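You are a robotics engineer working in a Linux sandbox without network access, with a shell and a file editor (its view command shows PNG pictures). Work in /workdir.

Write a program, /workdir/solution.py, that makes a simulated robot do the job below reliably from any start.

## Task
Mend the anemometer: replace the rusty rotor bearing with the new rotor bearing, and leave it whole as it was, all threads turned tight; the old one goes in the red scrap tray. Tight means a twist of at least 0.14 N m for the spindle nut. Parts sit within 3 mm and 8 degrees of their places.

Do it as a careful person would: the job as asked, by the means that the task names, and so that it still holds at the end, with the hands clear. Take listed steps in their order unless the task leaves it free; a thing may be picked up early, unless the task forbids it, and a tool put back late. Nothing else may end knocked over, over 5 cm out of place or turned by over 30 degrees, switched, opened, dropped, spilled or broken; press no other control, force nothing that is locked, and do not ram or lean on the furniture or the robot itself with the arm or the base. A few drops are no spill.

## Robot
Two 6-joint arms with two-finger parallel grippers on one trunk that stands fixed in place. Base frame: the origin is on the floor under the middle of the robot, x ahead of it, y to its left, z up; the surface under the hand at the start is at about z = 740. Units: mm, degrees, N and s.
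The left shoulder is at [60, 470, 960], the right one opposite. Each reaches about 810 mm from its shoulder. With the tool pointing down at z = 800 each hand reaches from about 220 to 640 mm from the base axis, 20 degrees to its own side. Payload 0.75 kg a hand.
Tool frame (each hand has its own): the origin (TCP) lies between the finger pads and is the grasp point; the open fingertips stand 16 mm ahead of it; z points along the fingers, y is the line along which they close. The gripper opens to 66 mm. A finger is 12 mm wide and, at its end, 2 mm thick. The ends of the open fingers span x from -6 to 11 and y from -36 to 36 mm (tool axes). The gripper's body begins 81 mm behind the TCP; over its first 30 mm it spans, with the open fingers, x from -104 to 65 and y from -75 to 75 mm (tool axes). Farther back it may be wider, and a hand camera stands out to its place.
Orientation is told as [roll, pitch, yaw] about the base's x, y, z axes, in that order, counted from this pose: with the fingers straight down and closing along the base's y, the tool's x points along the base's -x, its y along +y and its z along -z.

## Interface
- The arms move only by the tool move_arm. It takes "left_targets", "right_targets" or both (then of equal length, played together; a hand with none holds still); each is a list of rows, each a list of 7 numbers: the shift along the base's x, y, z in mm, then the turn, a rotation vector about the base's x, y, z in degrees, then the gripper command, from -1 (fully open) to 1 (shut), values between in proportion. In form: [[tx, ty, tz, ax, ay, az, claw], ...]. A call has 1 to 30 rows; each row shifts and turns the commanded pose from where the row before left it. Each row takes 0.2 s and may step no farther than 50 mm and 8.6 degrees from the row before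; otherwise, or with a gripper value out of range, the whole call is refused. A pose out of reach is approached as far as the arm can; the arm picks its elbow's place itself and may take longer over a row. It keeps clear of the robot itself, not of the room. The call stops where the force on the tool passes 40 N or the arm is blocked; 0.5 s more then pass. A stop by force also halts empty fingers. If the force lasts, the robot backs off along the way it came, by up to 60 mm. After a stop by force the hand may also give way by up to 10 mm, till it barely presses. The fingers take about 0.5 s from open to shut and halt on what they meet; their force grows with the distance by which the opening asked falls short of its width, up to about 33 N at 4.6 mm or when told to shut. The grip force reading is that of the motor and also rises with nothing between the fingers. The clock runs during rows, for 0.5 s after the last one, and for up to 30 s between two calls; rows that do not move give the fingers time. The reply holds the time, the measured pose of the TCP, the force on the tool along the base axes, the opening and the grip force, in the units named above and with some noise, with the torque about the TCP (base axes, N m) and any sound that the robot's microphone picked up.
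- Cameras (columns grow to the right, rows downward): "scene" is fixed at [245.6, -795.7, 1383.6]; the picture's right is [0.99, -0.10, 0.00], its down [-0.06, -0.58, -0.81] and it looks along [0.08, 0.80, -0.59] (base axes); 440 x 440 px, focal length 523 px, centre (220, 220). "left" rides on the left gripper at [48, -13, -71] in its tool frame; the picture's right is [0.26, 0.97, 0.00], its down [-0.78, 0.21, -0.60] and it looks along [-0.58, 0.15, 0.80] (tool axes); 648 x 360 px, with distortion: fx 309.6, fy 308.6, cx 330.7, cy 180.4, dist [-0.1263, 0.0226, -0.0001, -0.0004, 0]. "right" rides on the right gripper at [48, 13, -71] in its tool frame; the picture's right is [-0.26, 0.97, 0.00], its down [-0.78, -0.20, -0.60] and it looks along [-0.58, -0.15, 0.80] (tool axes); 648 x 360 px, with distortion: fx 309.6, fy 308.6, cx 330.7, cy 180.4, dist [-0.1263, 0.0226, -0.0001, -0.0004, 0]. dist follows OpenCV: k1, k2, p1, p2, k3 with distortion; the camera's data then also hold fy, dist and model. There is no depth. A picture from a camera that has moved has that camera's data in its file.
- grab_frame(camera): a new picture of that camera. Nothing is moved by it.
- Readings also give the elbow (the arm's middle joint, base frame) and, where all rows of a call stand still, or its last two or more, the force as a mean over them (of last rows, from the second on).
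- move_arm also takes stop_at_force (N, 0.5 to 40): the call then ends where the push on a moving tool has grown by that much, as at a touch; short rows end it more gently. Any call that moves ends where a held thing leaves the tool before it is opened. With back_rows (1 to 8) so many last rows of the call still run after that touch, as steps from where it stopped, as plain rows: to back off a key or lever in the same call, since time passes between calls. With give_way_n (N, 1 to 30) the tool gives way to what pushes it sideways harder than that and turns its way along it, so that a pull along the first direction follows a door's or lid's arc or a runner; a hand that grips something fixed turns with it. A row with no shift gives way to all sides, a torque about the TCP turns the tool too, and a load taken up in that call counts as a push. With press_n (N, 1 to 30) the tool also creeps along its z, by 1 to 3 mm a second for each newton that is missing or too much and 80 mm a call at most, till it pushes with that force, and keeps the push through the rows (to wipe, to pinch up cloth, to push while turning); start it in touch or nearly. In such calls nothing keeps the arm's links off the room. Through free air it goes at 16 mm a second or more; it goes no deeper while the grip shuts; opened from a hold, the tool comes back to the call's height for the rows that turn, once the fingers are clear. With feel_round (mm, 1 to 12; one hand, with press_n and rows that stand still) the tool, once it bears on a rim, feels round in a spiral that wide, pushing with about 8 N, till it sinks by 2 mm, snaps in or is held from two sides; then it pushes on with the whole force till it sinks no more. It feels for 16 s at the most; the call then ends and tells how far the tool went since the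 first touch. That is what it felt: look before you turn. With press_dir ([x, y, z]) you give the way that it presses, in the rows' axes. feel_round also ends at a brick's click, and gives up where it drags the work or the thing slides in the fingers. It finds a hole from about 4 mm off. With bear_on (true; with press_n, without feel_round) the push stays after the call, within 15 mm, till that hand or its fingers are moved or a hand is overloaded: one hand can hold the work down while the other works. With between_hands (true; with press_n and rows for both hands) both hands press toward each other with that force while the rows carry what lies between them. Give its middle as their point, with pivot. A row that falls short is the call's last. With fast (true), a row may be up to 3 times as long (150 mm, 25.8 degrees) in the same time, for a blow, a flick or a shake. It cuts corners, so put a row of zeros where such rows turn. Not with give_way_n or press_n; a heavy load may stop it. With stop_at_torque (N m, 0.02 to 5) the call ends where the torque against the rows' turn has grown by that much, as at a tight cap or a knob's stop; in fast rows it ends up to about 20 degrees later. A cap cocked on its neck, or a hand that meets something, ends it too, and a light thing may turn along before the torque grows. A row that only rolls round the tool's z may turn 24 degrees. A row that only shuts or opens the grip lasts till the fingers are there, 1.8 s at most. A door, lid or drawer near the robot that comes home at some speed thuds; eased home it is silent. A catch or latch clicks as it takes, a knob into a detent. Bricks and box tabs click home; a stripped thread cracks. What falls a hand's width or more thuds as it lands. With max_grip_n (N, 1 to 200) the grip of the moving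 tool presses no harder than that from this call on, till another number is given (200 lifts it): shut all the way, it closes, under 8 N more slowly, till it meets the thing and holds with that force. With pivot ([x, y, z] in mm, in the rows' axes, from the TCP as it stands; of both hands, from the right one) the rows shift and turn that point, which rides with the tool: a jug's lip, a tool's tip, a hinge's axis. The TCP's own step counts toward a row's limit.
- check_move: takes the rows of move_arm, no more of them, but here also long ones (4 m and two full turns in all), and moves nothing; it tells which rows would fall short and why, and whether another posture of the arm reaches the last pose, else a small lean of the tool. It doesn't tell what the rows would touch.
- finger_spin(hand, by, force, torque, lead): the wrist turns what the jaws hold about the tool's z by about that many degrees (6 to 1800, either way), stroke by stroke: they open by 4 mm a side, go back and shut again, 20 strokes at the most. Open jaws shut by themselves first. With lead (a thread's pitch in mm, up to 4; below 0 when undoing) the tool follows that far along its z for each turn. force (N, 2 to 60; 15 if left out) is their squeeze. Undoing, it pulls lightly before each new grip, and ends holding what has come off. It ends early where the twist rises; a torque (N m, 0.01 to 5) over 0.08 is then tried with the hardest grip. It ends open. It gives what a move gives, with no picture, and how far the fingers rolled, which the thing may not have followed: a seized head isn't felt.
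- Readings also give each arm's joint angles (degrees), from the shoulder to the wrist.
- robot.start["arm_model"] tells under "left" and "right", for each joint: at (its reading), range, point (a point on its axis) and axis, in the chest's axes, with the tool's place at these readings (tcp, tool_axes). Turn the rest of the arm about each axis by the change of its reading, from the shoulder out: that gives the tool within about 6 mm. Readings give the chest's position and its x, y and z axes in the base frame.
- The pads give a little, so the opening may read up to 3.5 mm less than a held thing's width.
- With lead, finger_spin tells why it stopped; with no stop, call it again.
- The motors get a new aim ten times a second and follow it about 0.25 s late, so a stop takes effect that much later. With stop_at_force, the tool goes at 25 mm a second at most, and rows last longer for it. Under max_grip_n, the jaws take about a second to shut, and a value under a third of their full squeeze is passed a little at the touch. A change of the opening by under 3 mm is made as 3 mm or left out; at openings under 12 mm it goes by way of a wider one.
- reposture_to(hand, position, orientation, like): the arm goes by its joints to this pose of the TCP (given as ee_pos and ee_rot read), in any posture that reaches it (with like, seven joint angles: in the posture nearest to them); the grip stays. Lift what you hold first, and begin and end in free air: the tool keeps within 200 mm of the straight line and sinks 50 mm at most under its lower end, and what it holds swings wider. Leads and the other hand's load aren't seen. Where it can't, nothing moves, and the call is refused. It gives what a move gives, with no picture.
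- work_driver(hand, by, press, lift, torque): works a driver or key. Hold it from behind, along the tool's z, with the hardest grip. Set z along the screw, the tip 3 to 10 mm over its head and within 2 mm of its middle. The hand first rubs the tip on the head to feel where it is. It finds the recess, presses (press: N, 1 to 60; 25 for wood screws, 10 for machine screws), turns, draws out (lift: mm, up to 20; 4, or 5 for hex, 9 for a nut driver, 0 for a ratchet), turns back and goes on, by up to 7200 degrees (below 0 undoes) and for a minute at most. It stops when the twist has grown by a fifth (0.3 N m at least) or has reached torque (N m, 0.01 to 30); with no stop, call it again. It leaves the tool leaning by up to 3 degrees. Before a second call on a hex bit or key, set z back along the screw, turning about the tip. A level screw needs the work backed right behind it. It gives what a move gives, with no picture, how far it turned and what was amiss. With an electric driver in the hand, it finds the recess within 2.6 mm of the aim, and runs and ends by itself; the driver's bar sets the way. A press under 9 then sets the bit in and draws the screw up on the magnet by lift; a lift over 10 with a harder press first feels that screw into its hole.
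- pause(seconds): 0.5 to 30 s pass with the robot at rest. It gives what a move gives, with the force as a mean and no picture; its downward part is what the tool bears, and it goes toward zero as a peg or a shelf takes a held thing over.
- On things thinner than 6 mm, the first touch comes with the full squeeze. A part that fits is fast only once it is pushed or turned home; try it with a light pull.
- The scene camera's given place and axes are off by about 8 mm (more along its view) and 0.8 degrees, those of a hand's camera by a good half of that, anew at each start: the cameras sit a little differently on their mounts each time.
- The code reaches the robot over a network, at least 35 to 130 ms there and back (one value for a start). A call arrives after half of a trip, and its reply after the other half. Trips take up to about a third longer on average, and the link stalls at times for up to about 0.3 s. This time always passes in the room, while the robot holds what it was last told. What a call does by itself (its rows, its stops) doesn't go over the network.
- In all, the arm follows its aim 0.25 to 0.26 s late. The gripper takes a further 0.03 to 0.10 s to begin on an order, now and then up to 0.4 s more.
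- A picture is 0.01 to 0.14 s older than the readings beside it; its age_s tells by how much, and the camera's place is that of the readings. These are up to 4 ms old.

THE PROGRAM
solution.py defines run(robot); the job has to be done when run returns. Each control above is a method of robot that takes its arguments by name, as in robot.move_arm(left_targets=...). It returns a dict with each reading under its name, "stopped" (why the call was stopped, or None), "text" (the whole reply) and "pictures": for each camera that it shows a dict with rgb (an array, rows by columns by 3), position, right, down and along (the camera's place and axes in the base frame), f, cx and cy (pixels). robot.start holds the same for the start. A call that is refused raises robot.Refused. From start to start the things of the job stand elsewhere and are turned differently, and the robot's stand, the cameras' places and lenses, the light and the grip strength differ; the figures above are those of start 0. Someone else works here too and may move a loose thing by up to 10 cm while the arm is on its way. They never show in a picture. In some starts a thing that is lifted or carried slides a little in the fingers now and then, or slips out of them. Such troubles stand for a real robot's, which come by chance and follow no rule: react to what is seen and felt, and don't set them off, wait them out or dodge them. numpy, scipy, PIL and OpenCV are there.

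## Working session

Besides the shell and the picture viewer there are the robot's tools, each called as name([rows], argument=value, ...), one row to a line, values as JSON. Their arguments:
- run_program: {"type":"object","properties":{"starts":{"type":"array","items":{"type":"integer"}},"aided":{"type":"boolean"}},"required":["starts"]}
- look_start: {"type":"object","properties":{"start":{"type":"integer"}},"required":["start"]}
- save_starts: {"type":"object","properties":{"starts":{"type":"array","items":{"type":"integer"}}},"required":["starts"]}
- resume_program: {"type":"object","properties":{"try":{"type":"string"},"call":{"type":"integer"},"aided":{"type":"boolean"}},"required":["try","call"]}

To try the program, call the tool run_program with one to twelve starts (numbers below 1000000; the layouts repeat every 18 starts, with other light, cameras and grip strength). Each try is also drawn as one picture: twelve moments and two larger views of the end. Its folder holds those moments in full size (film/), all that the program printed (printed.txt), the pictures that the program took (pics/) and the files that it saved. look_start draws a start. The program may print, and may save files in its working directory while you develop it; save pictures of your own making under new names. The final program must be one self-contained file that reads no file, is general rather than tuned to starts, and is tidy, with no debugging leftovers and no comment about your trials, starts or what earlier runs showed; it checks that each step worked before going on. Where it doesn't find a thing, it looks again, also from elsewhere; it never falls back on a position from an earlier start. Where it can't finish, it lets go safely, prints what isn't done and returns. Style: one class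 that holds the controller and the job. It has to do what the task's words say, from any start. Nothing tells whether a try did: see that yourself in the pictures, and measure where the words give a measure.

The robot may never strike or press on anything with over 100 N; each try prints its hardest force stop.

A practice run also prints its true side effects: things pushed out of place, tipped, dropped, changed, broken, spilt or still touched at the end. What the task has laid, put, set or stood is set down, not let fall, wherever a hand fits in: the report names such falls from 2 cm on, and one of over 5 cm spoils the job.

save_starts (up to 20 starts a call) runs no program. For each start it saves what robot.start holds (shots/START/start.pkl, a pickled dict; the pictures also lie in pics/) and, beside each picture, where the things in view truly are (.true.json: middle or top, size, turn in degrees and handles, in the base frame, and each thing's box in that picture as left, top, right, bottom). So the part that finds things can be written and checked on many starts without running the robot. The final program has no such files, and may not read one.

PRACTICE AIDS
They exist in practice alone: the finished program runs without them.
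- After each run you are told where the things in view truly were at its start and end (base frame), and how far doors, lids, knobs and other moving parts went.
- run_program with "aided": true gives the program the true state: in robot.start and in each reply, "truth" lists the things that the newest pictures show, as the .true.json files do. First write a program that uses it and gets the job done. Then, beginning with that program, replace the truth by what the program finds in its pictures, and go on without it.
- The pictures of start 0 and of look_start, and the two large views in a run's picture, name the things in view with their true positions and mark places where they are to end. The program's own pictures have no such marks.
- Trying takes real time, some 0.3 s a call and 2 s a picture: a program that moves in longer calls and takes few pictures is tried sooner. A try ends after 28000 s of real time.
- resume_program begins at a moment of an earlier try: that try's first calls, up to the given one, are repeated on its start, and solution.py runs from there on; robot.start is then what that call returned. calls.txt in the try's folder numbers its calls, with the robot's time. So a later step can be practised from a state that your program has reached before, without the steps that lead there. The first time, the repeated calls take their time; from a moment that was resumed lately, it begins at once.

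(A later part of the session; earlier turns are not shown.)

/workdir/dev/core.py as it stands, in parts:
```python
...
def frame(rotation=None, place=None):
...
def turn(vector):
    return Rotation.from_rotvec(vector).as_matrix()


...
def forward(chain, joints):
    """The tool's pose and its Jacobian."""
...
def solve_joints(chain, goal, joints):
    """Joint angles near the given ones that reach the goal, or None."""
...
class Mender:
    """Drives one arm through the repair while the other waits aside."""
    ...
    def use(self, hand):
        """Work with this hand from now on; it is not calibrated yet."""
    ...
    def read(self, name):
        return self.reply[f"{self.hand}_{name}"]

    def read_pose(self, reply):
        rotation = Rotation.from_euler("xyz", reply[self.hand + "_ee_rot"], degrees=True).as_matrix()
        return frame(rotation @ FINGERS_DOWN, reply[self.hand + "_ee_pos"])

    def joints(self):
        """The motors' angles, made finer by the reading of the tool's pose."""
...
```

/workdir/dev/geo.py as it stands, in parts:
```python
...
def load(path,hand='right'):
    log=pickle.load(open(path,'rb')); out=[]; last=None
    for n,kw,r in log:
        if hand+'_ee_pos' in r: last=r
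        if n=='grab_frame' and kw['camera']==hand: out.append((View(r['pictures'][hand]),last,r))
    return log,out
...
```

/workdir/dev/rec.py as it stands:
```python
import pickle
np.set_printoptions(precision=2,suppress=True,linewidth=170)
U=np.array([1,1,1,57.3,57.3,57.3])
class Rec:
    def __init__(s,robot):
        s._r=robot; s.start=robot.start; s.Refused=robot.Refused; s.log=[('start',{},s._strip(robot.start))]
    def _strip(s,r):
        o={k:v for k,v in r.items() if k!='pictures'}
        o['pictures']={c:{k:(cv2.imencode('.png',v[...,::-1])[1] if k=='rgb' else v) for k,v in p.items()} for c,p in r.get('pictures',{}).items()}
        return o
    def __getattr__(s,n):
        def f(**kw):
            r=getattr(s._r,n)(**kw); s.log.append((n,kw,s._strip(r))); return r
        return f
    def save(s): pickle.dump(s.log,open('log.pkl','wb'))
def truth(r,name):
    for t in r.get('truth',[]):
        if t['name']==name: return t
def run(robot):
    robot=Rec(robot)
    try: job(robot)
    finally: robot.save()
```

```bash
cd /workdir; cat runs/006_start3/printed.txt; head -9 runs/006_start14/printed.txt
```

```text
cal 0 0.93 0.97 0.91 [-5.6 -2.1  1.3  0.8  1.7 -1.9]
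cal -45 0.95 0.97 0.98 [-2.7  0.9  0.1 -0.1  0.3 -0. ]
cal -70 0.85 0.94 0.72 [ 0.8 -0.7 -0.5  0.  -0.   0.1]
cal -15 1.0 0.91 0.94 [ 0.4  0.4 -0.5 -0.  -0.   0.1]
cal 0 0.88 0.94 0.96 [-0.5  0.2  0.5  0.   0.   0.1]
cal 45 0.92 0.97 0.95 [ 0.5 -1.5  0.7  0.1 -0.   0. ]
cal 70 0.97 0.94 0.82 [-0.1 -0.3  0.4  0.1  0.2 -0.1]
cal 20 0.96 0.97 0.87 [ 0.3  0.2  0.4  0.2 -0.1  0. ]
res 0.8209313270597859 [-0.    0.26 -0.37 -1.81 -0.33 -1.29] [ 5.06 -3.15  5.36 -0.38  0.36  0.26] [456.3 -65.5 751.1]
miss [ 1.56  0.13 -0.22  0.46  0.22  0.17]
     0 [-1.88  2.78  0.25 -0.37 -0.07  0.26]
     1 [ 1.6  -1.08  0.06 -0.38 -0.05  0.06]
     2 [ 0.14  0.46 -0.11  0.04  0.37  0.16]
     3 [ 0.   -0.3   0.88 -0.09  0.51 -0.05]
miss [  1.29   0.38 -10.96  -0.44   0.66  -0.08]
     0 [ 1.35  0.28  4.    0.31 -0.13 -0.01]
     1 [-1.09 -1.33 -0.53  0.26  0.22 -0.09]
     2 [-0.18 -0.22  0.99  0.53 -0.06 -0.08]
miss [-0.53 -1.68 -4.75 -0.55  0.41 -0.09]
     0 [ 1.61 -0.21  5.39  0.22 -0.38 -0.1 ]
     1 [-0.59 -1.5  -1.44 -0.06  0.19 -0.08]
     2 [ 0.31  1.25  3.35  0.64 -0.09 -0.08]
     3 [-0.83 -0.54 -4.17  0.17  0.25 -0.06]
     4 [-0.01  0.47 -0.15  0.44 -0.03 -0.07]
     5 [ 0.28  0.26  0.04  0.44 -0.03 -0.07]
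miss [ 0.81  0.12  1.33  0.2  -0.37 -0.  ]
     0 [-0.31 -0.76 -0.99 -0.22  0.06 -0.01]
     1 [-0.73 -1.58 -4.61 -0.57  0.42 -0.02]
     2 [ 1.15  2.68  2.46  0.29  0.11 -0.04]
     3 [-1.32 -0.61 -7.75 -0.35  0.62 -0.  ]
     4 [ 1.06 -0.    2.1  -0.29  0.13 -0.04]
     5 [-0.92 -0.88 -1.44 -0.49  0.62 -0.04]
     6 [ 0.16  0.21 -0.91 -0.01  0.13 -0.02]
miss [-2.6  -2.03 -6.5  -0.31  0.43  0.07]
     0 [ 1.46 -0.09  3.47  0.17 -0.49  0.14]
     1 [-1.39 -1.78 -3.17  0.1   0.   -0.03]
     2 [ 1.46  1.65  8.17  0.8  -0.71 -0.07]
     3 [-0.52  0.13  3.22  0.17  0.08 -0.08]
     4 [-0.57 -0.77 -0.58 -0.11  0.22 -0.07]
     5 [ 0.9   0.45 -1.68  0.05 -0.08 -0.06]
     6 [-0.29 -0.29 -2.09 -0.1   0.22  0.03]
     7 [-1.39 -0.99 -0.81 -0.37  0.49  0.01]
     8 [ 0.14  0.04 -1.29 -0.04  0.15  0.03]
miss [ 1.3  -0.66 -6.1  -0.45  0.33 -0.14]
     0 [-1.87 -1.59 -1.91 -0.38  0.54 -0.25]
     1 [ 0.85  1.22  2.21  0.24 -0.1  -0.05]
     2 [-0.17  0.08 -1.48  0.03 -0.02 -0.03]
miss [-1.68 -0.05 -6.58 -0.38  0.41  0.09]
     0 [ 1.39 -1.44  2.92 -0.32  0.33 -0.06]
     1 [ 0.46 -0.4   2.23 -0.32  0.19 -0.05]
     2 [-0.86 -0.85 -0.89 -0.45  0.47 -0.05]
     3 [-1.18 -0.18 -1.01 -0.25  0.54  0.35]
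     4 [ 0.05  1.06 -0.9   0.1   0.18  0.07]
     5 [ 1.92  0.43 -0.14  0.03 -0.31  0.08]
     6 [ 0.4  -0.34  2.14 -0.17  0.04 -0.35]
     7 [-1.13 -0.78 -0.5  -0.24  0.39 -0.04]
     8 [-1.13 -0.77 -0.59 -0.24  0.39 -0.04]
     9 [ 0.98  1.21 -1.97  0.25 -0.24 -0.01]
miss [ -1.73  -2.28 -10.8   -0.34   0.5    0.12]
     0 [-0.51  0.8   2.91 -0.    0.28 -0.05]
     1 [-1.47 -0.49 -1.9  -0.27  0.41 -0.03]
     2 [ 1.25 -0.26 -1.04 -0.2  -0.23 -0.12]
     3 [ 0.62  0.14  1.15 -0.21 -0.08 -0.14]
     4 [-1.38 -0.65 -1.96 -0.48  0.21  0.07]
     5 [-0.21  1.12  0.03  0.01 -0.01 -0.03]
     6 [ 0.11  1.35  0.03  0.08 -0.08 -0.03]
     7 [ 1.22 -1.2   0.1  -0.64 -0.35  0.27]
     8 [ 0.77 -0.75  0.68 -0.5  -0.21  0.16]
     9 [-1.01  1.41  0.7   0.02  0.26 -0.14]
cal 0 1.0 0.96 1.0 [ 9.6  9.6  3.1  3.  -2.3 -1.6]
cal -45 0.87 0.97 0.93 [ 0.9  0.8 -0.2  0.  -0.1 -0.1]
cal -70 0.82 0.96 0.73 [-0.6 -0.5 -0.6 -0.   0.2 -0. ]
cal -15 1.0 0.94 0.8 [-0.4 -0.3 -0.5  0.1 -0.1 -0. ]
cal 0 0.96 0.97 0.97 [-1.9  0.9 -0.1  0.  -0.1 -0.1]
cal 45 0.97 0.98 0.94 [-0.8  0.1  0.7  0.4 -0.1  0. ]
cal 70 0.93 0.95 0.83 [ 0.7  0.4 -0.2  0.4 -0.2 -0. ]
cal 20 0.96 0.96 0.92 [ 0.2 -0.3  0.3  0.1 -0.3 -0. ]
res 0.9934780004792253 [-0.   -0.01  0.45  3.62  0.39 -0.18] [-3.76 -2.47  7.82 -0.15 -0.27 -0.44] [423.9 265.5 748.6]
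```

```bash
cd /workdir/dev; cat > t10.py <<'E'
import pickle,sys
from core import *
np.set_printoptions(precision=2,suppress=True,linewidth=170,formatter={'float':lambda x:'%5.2f'%x})
log=pickle.load(open(sys.argv[1],'rb')); st=log[0][2]
for p in st['pictures'].values(): p['rgb']=cv2.imdecode(p['rgb'],1)[...,::-1]
m=Mender(SimpleNamespace(start=st)); h=sys.argv[2]; m.use(h); C=m.read_pose(st); k=0
for n,kw,r in log[1:]:
    if n=='grab_frame': continue
    q0=m.joints(); m.reply=r; q1=m.joints()
    if h+'_targets' in kw:
        P=forward(m.chain,q0)[0]
        for row in kw[h+'_targets']:
            P=frame(turn(np.radians(row[3:6]))@P[:3,:3],P[:3,3]+row[:3])
        qa=solve_joints(m.chain,P,q1); k+=1
        if int(sys.argv[3])<=k<int(sys.argv[4]): print(len(kw[h+'_targets']),'cmd',np.degrees(qa-q0),'got',np.degrees(q1-q0),'F',np.array(m.read('force')))
E
python3 t10.py ../runs/006_start3/log.pkl right 24 70
```

```text
2 cmd [ 0.00 -0.00  1.08 -0.15  0.11  0.09] got [-0.02  0.04  0.84 -0.28 -0.18 -0.02] F [ 3.50  3.10  1.40]
3 cmd [-0.00  0.00 -1.44  0.27  0.41  0.07] got [ 0.01 -0.06 -1.32  0.08  0.81  0.03] F [-6.90 -7.20 -2.00]
3 cmd [-0.00 -0.00  1.60  0.06 -0.60  0.07] got [-0.02  0.06  0.66  0.01 -0.34 -0.02] F [ 2.20  2.80  1.60]
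2 cmd [-0.00 -0.00 -0.00  0.09 -0.09  0.07] got [ 0.04 -0.01  0.05  0.00 -0.04  0.03] F [-2.60 -2.40  0.70]
2 cmd [ 0.02 -5.54  5.31  0.28 -0.11  0.09] got [ 0.03 -4.01  4.97  0.35  0.11  0.44] F [ 9.70  8.90  0.00]
2 cmd [-0.01 -1.21  4.55 -0.07 -4.75 -0.34] got [-0.00 -0.98  4.39  0.06 -4.42 -0.35] F [ 8.90  8.70  0.40]
2 cmd [-0.00 -0.00 -1.05 -0.24  0.12  0.01] got [-0.02 -0.26  0.02 -0.02 -0.36 -0.03] F [ 2.30  1.60 -1.50]
2 cmd [ 0.00 -0.00  0.00 -0.08  0.25  0.02] got [ 0.03 -0.36 -0.04 -0.02 -0.10  0.03] F [ 8.40  9.70  1.20]
3 cmd [ 0.00 -0.00  1.67 -0.15 -0.57  0.04] got [-0.02 -0.15  1.62 -0.37 -0.64 -0.01] F [ 6.90  7.50  0.80]
2 cmd [ 0.00  1.23 -2.22  0.37  0.81  0.01] got [ 0.02  0.04 -2.02  0.07  1.17  0.05] F [-4.90 -5.50  0.60]
3 cmd [-0.00 -0.00  2.27  0.14 -1.28 -0.01] got [ 0.01  0.04  1.81  0.32 -1.47 -0.06] F [ 0.20  0.20  1.90]
2 cmd [ 0.00 -0.00 -1.22 -0.30  0.34  0.08] got [ 0.00 -0.04 -0.60 -0.22  0.16  0.02] F [-5.50 -6.90 -2.00]
2 cmd [ 0.00  0.50 -0.62  0.02  0.91  0.05] got [-0.01  0.31 -0.46  0.02  0.84  0.02] F [-6.80 -7.00 -1.40]
2 cmd [ 1.15  1.84 -7.93  0.09  6.18  1.16] got [ 1.02  1.86 -7.64  0.01  5.87  1.20] F [-7.80 -8.60 -1.70]
3 cmd [ 0.13  0.12  4.24  0.08 -4.36 -0.03] got [ 0.12  0.46  2.38 -0.03 -3.35  0.02] F [ 1.50  0.90  1.70]
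2 cmd [-0.00 -0.00  1.24  0.25 -0.41 -0.07] got [ 0.04 -0.03  1.97  0.36 -0.95  0.09] F [ 2.90  3.50  2.40]
3 cmd [ 0.00 -0.00 -1.46 -0.40  0.52 -0.13] got [ 0.03  0.40 -1.99 -0.32  1.21 -0.12] F [-7.70 -7.10 -2.10]
2 cmd [ 0.00 -1.43  2.74 -0.04 -1.33  0.03] got [-0.05  0.00  2.17  0.05 -1.18 -0.08] F [ 7.50  8.60  1.10]
3 cmd [ 0.00 -0.73 -1.05  0.01 -0.09  0.06] got [ 0.02 -0.49 -0.06 -0.15 -0.45  0.01] F [ 2.20  0.60 -2.50]
2 cmd [ 0.00 -0.00 -0.61  0.22  0.78  0.07] got [ 0.03 -0.20 -0.36  0.08  0.25  0.03] F [ 2.80  3.10 -2.90]
2 cmd [ 0.00 -0.00  0.00 -0.12  0.25  0.07] got [-0.02 -0.20  0.16  0.11  0.37 -0.01] F [-0.40  0.30 -2.60]
2 cmd [ 0.00 -0.00  0.32 -0.09 -0.63  0.06] got [ 0.01  0.03 -0.14 -0.11 -0.21  0.10] F [ 5.20  4.00 -0.90]
2 cmd [-0.00 -0.00  0.40  0.01 -0.32 -0.03] got [-0.03 -0.04  0.33 -0.02 -0.67 -0.04] F [ 9.10  8.70  0.50]
2 cmd [-0.00 -0.00  0.00  0.19  0.49 -0.02] got [ 0.03  0.00 -0.10  0.03  0.58  0.05] F [ 1.20  1.50 -2.20]
3 cmd [-5.59 -7.62  8.97  0.08 -1.22 -5.62] got [-5.50 -7.58  8.50  0.16 -0.75 -5.43] F [ 8.70  7.30  0.80]
3 cmd [-0.09  0.67  4.04 -0.08 -4.76 -0.19] got [ 0.02 -0.11  4.22  0.04 -4.71 -0.25] F [ 5.40  4.10  2.20]
3 cmd [-0.00  1.47 -0.96 -0.46 -0.06  0.22] got [-0.08  0.70 -0.41 -0.20 -0.40 -0.16] F [-5.60 -6.50 -0.80]
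3 cmd [-0.00 -0.00  1.16  0.02  0.26  0.26] got [-0.02  0.04  0.73 -0.04  0.13  0.20] F [ 1.70  2.00  2.20]
2 cmd [ 0.00 -0.00 -1.23  0.19  0.15  0.03] got [-0.03  0.04 -0.78  0.11  0.54 -0.03] F [-4.60 -5.20 -1.90]
1 cmd [-0.01  0.06 -4.63  0.01  4.53  0.02] got [-0.10 -0.01 -4.72 -0.01  4.54  0.04] F [-6.30 -5.10 -1.20]
3 cmd [ 0.09  0.73  3.74  0.01 -4.32 -0.02] got [-0.04  0.35  3.13  0.03 -3.89 -0.06] F [ 1.20  0.70  2.70]
2 cmd [ 0.42 -0.00  1.25 -0.01 -1.07  0.04] got [ 0.34  0.05  1.74  0.00 -1.69  0.18] F [ 1.50  1.50  2.80]
3 cmd [-0.51 -0.00 -1.38 -0.02  0.75 -0.15] got [-0.19  0.07 -0.25  0.10  0.29 -0.20] F [-5.20 -4.20 -1.40]
2 cmd [ 0.00 -0.00 -0.45 -0.26  0.53  0.09] got [-0.02 -0.07 -0.47 -0.09  0.26  0.00] F [-3.40 -3.20 -0.50]
2 cmd [-0.00 -0.00  0.00 -0.02  0.32  0.05] got [ 0.01  0.02 -0.05 -0.21  0.11  0.44] F [-2.30 -0.80 -0.30]
2 cmd [ 0.00 -0.00  0.98  0.27  0.06 -0.39] got [-0.00  0.05 -0.06 -0.02  0.52 -0.29] F [ 0.40  2.10  1.20]
2 cmd [-0.00 -0.00  0.00  0.20 -0.23 -0.11] got [ 0.03  0.08  0.01  0.39  0.23 -0.02] F [-3.30 -3.00 -0.60]
2 cmd [-0.00 -0.00  0.00 -0.35 -0.49 -0.04] got [-0.01  0.12  0.24 -0.08 -0.75 -0.43] F [ 2.70  2.70  2.30]
2 cmd [ 0.00 -0.00 -1.22 -0.14  0.54  0.37] got [ 0.00 -0.03 -0.45 -0.19  0.18  0.34] F [-6.70 -5.10 -0.20]
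2 cmd [ 0.00 -0.00 -0.00  0.15  0.36  0.03] got [-0.00 -0.00 -0.01 -0.00  0.01  0.00] F [ 2.10  1.50  0.10]
2 cmd [-0.00 -0.00  0.00  0.05  0.36  0.03] got [-0.03 -0.00 -0.26  0.06  1.06 -0.01] F [-6.30 -5.00 -1.50]
2 cmd [ 1.28 -0.53 -3.51  0.03  3.69  1.28] got [ 1.43  0.04 -2.80 -0.09  2.90  1.62] F [-2.00 -1.30 -2.60]
2 cmd [-0.15  0.10  2.94  0.11 -3.53 -0.34] got [-0.06 -0.06  1.14  0.02 -2.16 -0.12] F [ 2.30  3.80  1.40]
3 cmd [-0.00 -0.00  2.07 -0.21 -1.59 -0.08] got [-0.11  0.04  2.58 -0.10 -2.22 -0.26] F [ 4.20  3.90  1.30]
2 cmd [ 0.00 -0.00 -1.37  0.35  0.70  0.01] got [-0.01 -0.05 -0.84  0.11  0.61 -0.01] F [-3.30 -3.60 -1.00]
2 cmd [-0.00 -0.00  1.16  0.17 -0.10  0.00] got [ 0.02 -0.01  0.19  0.39  0.34 -0.12] F [ 1.50  1.40  0.70]
```

```bash
cd /workdir/dev; ls; cat mk.sh; cat p1_geometry.py p2_shapes.py
```

```text
base.py
core.py
e1.py
fit1.pkl
fit2.pkl
geo.py
mk.sh
mont.py
p1_geometry.py
p2_shapes.py
p3_vision.py
p4_job.py
rec.py
t1.py
t10.py
t2.py
t3.py
t4.py
t5.py
t6.py
t7.py
t8.py
t9.py
#!/bin/bash
cd /workdir/dev; cat p1_geometry.py p2_shapes.py p3_vision.py p4_job.py > core.py
if [ -n "$1" ]; then cat core.py rec.py "$@" > ../solution.py; else cp core.py ../solution.py; fi
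python3 -m py_compile ../solution.py
"""Mend the anemometer: change its rusty rotor bearing for the new one.

The working arm calibrates itself on the anemometer, whose shape is known. Every part is then
found by fitting its outline to the hand camera's pictures, on the board and in the fingers.
Lengths are in mm; poses are 4 x 4 matrices.
"""
from collections import namedtuple
from types import SimpleNamespace

import cv2
import numpy as np
from scipy.optimize import least_squares
from scipy.spatial.transform import Rotation

# ---------------------------------------------------------------------------------------------
# Poses
# ---------------------------------------------------------------------------------------------

UP = np.array([0.0, 0.0, 1.0])
FINGERS_DOWN = np.diag([-1.0, 1.0, -1.0])
DEG = np.pi / 180


def frame(rotation=None, place=None):
    pose = np.eye(4)
    if rotation is not None:
        pose[:3, :3] = rotation
    if place is not None:
        pose[:3, 3] = place
    return pose


def inverse(pose):
    return frame(pose[:3, :3].T, -pose[:3, :3].T @ pose[:3, 3])


def apply(pose, points):
    return np.asarray(points, float) @ pose[:3, :3].T + pose[:3, 3]


def turn(vector):
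    return Rotation.from_rotvec(vector).as_matrix()


def spin(degrees):
    return turn(UP * degrees * DEG)


def twist(step):
    """The pose made of a shift and a rotation vector."""
    return frame(turn(step[3:]), step[:3])


def offset(goal, pose):
    """Shift and rotation vector, in the common frame's axes, that lead from pose to goal."""
    return np.r_[goal[:3, 3] - pose[:3, 3], Rotation.from_matrix(goal[:3, :3] @ pose[:3, :3].T).as_rotvec()]


def shifted(pose, shift):
    return frame(pose[:3, :3], pose[:3, 3] + shift)


def squared_up(matrix):
    u, _, v = np.linalg.svd(np.asarray(matrix, float))
    return u @ v


def unit(vectors):
    vectors = np.asarray(vectors, float)
    return vectors / np.maximum(np.linalg.norm(vectors, axis=-1, keepdims=True), 1e-9)


def angle(a, b):
    return np.degrees(np.arccos(np.clip(unit(a) @ unit(b), -1, 1)))


def bearing_of(vector):
    return np.degrees(np.arctan2(vector[1], vector[0]))


def wrap(degrees, period=360):
    return (degrees + period / 2) % period - period / 2


def tool_pose(place, yaw, lean=0.0):
    """Fingers down, the camera facing along yaw; lean swings the fingertips that way too."""
    return frame(spin(yaw) @ turn([0, -lean * DEG, 0]) @ FINGERS_DOWN, place)


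def beliefs(shift, rotation):
    """Information matrix for these spreads of the place (mm) and the rotation (degrees)."""
    spread = np.r_[np.broadcast_to(shift, 3), np.broadcast_to(rotation, 3) * DEG]
    return np.diag(spread ** -2.0)


# ---------------------------------------------------------------------------------------------
# Arm kinematics
# ---------------------------------------------------------------------------------------------

JOINTS = [0, 1, 3, 4, 5, 6]


def arm_chain(start, hand):
    model = start["arm_model"][hand]
    chest = frame(squared_up(np.transpose(start["chest axes"])), start["chest position"])
    return SimpleNamespace(
        rest=np.radians(model["at"])[JOINTS],
        limits=np.radians(model["range"])[JOINTS],
        points=apply(chest, model["point"])[JOINTS],
        axes=unit(np.array(model["axis"])[JOINTS] @ chest[:3, :3].T),
        tool=chest @ frame(squared_up(np.transpose(model["tool_axes"])), model["tcp"]),
    )


def forward(chain, joints):
    """The tool's pose and its Jacobian."""
    pose, points, axes = np.eye(4), [], []
    for point, axis, rotation in zip(chain.points, chain.axes, turn(chain.axes * (joints - chain.rest)[:, None])):
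        points.append(apply(pose, point))
        axes.append(pose[:3, :3] @ axis)
        pose = pose @ frame(rotation, point - rotation @ point)
    pose = pose @ chain.tool
    return pose, np.vstack([np.cross(axes, pose[:3, 3] - np.array(points)).T, np.transpose(axes)])


def solve_joints(chain, goal, joints):
    """Joint angles near the given ones that reach the goal, or None."""
    for _ in range(25):
        pose, jacobian = forward(chain, joints)
        error = offset(goal, pose)
        if np.linalg.norm(error[:3]) < 0.01 and np.linalg.norm(error[3:]) < 1e-4:
            return joints
        step = np.linalg.lstsq(jacobian, error, rcond=None)[0]
        joints = joints + step * min(1, 0.5 / np.abs(step).max())
    return None


# ---------------------------------------------------------------------------------------------
# Shapes, each in its own frame: the origin is the middle of the underside
# ---------------------------------------------------------------------------------------------

Cone = namedtuple("Cone", "a b radius_a radius_b stuff rims")
Slab = namedtuple("Slab", "low high stuff")

# Brightness, how much it varies with the light, and warmth (red less blue).
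STUFFS = {
    "board": (120, 25, 0), "plate": (100, 15, -40), "rail": (160, 20, 0), "white": (190, 20, 5),
    "black": (55, 15, 0), "hole": (40, 15, 0), "brass": (110, 60, 100), "rust": (70, 25, 60),
    "steel": (130, 70, 0), "seal": (110, 40, -70),
}


def ring(low, high, radius, stuff, top_radius=None, rims=(True, True)):
    return Cone(UP * low, UP * high, radius, top_radius or radius, stuff, rims)


def disc(height, radius, stuff):
    return ring(height - 0.02, height, radius, stuff, rims=(False, True))


def rotor_shape():
    solids = [ring(0, 20, 16.5, "black")]
    for k in range(3):
        root, joint, mouth, waist, tip = [
            spin(120 * k) @ [x, y, 10] for x, y in ((10, 0), (52, 0), (70.1, 8.9), (70.1, -6.7), (70.1, -13.7))
        ]
        solids += [Cone(root, joint, 2.8, 2.8, "black", (False, False)),
                   Cone(mouth, waist, 20.4, 13.1, "black", (True, True)),
                   Cone(waist, tip, 13.1, 2.4, "black", (False, True))]
    return solids


def body_shape():
    solids = [Slab(np.array([-45, -45, 0]), np.array([45, 45, 8.9]), "plate")]
    for near, far in ((45.3, 51), (-51, -45.3)):
        solids += [Slab(np.array([near, -37.6, 0]), np.array([far, 37.6, 8.35]), "rail"),
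                   Slab(np.array([-37.6, near, 0]), np.array([37.6, far, 8.35]), "rail")]
    return solids + [ring(8.9, 24.3, 14.7, "white"), ring(24.3, 50.3, 21.7, "white"),
                     ring(50.3, 62, 21.7, "white", 10, (False, True)), ring(62, 121, 3.5, "steel")]


SHAPES = {
    "body": body_shape(),
    "rusty bearing": [ring(0, 14, 13.2, "rust")],
    "new bearing": [ring(0, 14, 13.2, "steel"), disc(14.02, 11, "seal"), disc(14.04, 6.5, "steel"),
                    disc(14.06, 4.2, "hole")],
    "rotor": rotor_shape(),
    "cowl": [ring(0, 8.7, 18.9, "white"), ring(8.7, 14, 18.9, "white", 10, (False, True))],
    "nut": [ring(0, 9.3, 7.9, "brass"), ring(9.3, 20, 13.7, "brass"), disc(20.02, 4, "hole")],
}
SEATS = {"rusty bearing": 62, "new bearing": 62, "rotor": 76, "cowl": 96, "nut": 110}
SPINDLE_TOP = 121
BOARD_HEIGHT = 750
FINGERTIP = 16.4
FULL_OPENING = 66


def moved(solids, pose):
    return [s._replace(a=apply(pose, s.a), b=apply(pose, s.b)) for s in solids]


def first_hit(solid, eye, rays):
    """Distance along each ray to the solid; infinite where it misses."""
    with np.errstate(all="ignore"):
        if isinstance(solid, Slab):
            a, b = (solid.low - eye) / rays, (solid.high - eye) / rays
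            enter, leave = np.minimum(a, b).max(1), np.maximum(a, b).min(1)
            return np.where((enter < leave) & (enter > 0), enter, np.inf)
        length = np.linalg.norm(solid.b - solid.a)
        axis = (solid.b - solid.a) / length
        eye_along, ray_along = (eye - solid.a) @ axis, rays @ axis
        eye_across, ray_across = eye - solid.a - eye_along * axis, rays - ray_along[:, None] * axis
        slope = (solid.radius_b - solid.radius_a) / length
        radius = solid.radius_a + slope * eye_along
        a = (ray_across ** 2).sum(1) - (slope * ray_along) ** 2
        b = ray_across @ eye_across - radius * slope * ray_along
        root = np.sqrt(b * b - a * (eye_across @ eye_across - radius ** 2))
        best = np.full(len(rays), np.inf)
        for t in ((-b - root) / a, (-b + root) / a):
            along = eye_along + t * ray_along
            best = np.where((along >= 0) & (along <= length) & (t > 0) & (t < best), t, best)
        for along, radius in ((0, solid.radius_a), (length, solid.radius_b)):
            t = (along - eye_along) / ray_along
            inside = ((eye_across + t[:, None] * ray_across) ** 2).sum(1) <= radius ** 2
            best = np.where(inside & (t > 0) & (t < best), t, best)
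        return best


def segment(a, b, step):
    count = max(2, int(np.linalg.norm(b - a) / step + 0.37))
    return a + (b - a) * ((np.arange(count) + 0.5) / count)[:, None], np.tile(unit(b - a), (count, 1))


def cross_axes(axis):
    first = unit(np.cross(axis, [1, 0, 0] if abs(axis[0]) < 0.8 else [0, 1, 0]))
    return first, np.cross(axis, first)


def contours(solid, eye, step):
    """Points and directions along the solid's rims and, as seen from the eye, its flanks."""
    if isinstance(solid, Slab):
        (x0, y0, _), (x1, y1, z) = solid.low, solid.high
        corners = np.array([[x0, y0, z], [x1, y0, z], [x1, y1, z], [x0, y1, z]], float)
        return [segment(corners[k - 1], corners[k], step) for k in range(4)]
    length = np.linalg.norm(solid.b - solid.a)
    axis = (solid.b - solid.a) / length
    u, v = cross_axes(axis)
    lines = []
    for middle, radius, shown in zip((solid.a, solid.b), (solid.radius_a, solid.radius_b), solid.rims):
        if shown:
            t = np.linspace(0, 2 * np.pi, max(12, int(6.3 * radius / step + 0.37)), endpoint=False)[:, None]
            lines.append((middle + radius * (np.cos(t) * u + np.sin(t) * v), np.cos(t) * v - np.sin(t) * u))
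    sight = eye - solid.a
    radius = solid.radius_a + (solid.radius_b - solid.radius_a) / length * (sight @ axis)
    cosine = radius / max(np.hypot(sight @ u, sight @ v), 1e-6)
    if length > 1 and abs(cosine) < 1:
        for side in (-1, 1):
            t = np.arctan2(sight @ v, sight @ u) + side * np.arccos(cosine)
            out = np.cos(t) * u + np.sin(t) * v
            lines.append(segment(solid.a + solid.radius_a * out, solid.b + solid.radius_b * out, step))
    return lines


def visible_edges(solids, eye, step):
    """Edge points that the eye sees, with the change of brightness and warmth across each."""
    lines = [line for solid in solids for line in contours(solid, eye, step)]
    points, tangents = (np.vstack(column) for column in zip(*lines))
    distance = np.linalg.norm(points - eye, axis=1)
    rays = (points - eye) / distance[:, None]
    across = np.cross(rays, tangents)
    slant, across = np.linalg.norm(across, axis=1), unit(across)
    looks = np.array([STUFFS[solid.stuff] for solid in solids] + [STUFFS["board"]], float)
    both = np.vstack([rays + 5e-4 * across, rays - 5e-4 * across])
    hits = np.array([first_hit(solid, eye, both) for solid in solids])
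    depths = hits.min(0).reshape(2, -1)
    ahead, behind = looks[np.where(np.isfinite(depths), hits.argmin(0).reshape(2, -1), -1)]
    change = ahead - behind
    sure = np.abs(change[:, 0]) >= ahead[:, 1] + behind[:, 1]
    contrast = np.stack([np.sign(change[:, 0]) * sure, np.sign(change[:, 2]) * (np.abs(change[:, 2]) > 20)], 1)
    seen = (depths.max(0) > distance - 0.6) & (depths.min(0) > distance - 3) & (slant > 0.2) & change.any(1)
    return SimpleNamespace(points=points[seen], tangents=tangents[seen], across=across[seen],
                           contrast=contrast[seen], index=np.flatnonzero(seen))


def finger_lines(opening, side, length):
    """Ends of a finger's outer edge, its tip and its inner edge, in the tool frame."""
    near, far = (np.array([x, side * opening / 2, FINGERTIP]) for x in (8.0, -1.8))
    outer = near + [0, side * 2.05, 0]
    return [(outer + length * np.array([0.203, side * 0.432, -1]), outer), (near, far),
            (far, far + length * np.array([-0.352, side * 0.097, -1]))]


def finger_edges(opening):
    points, tangents, across = [], [], []
    for side in (-1, 1):
        inside = np.array([3, side * (opening / 2 + 3), 0])
        for a, b in finger_lines(opening, side, 26):
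            along, direction = segment(a + unit(b - a), b - unit(b - a), 1.0)
            points.append(along)
            tangents.append(direction)
            across.append(unit(along - inside))
    points, tangents, across = np.vstack(points), np.vstack(tangents), np.vstack(across)
    return SimpleNamespace(points=points, tangents=tangents, across=across,
                           contrast=np.tile([1.0, 0.0], (len(points), 1)), index=np.arange(len(points)))
```

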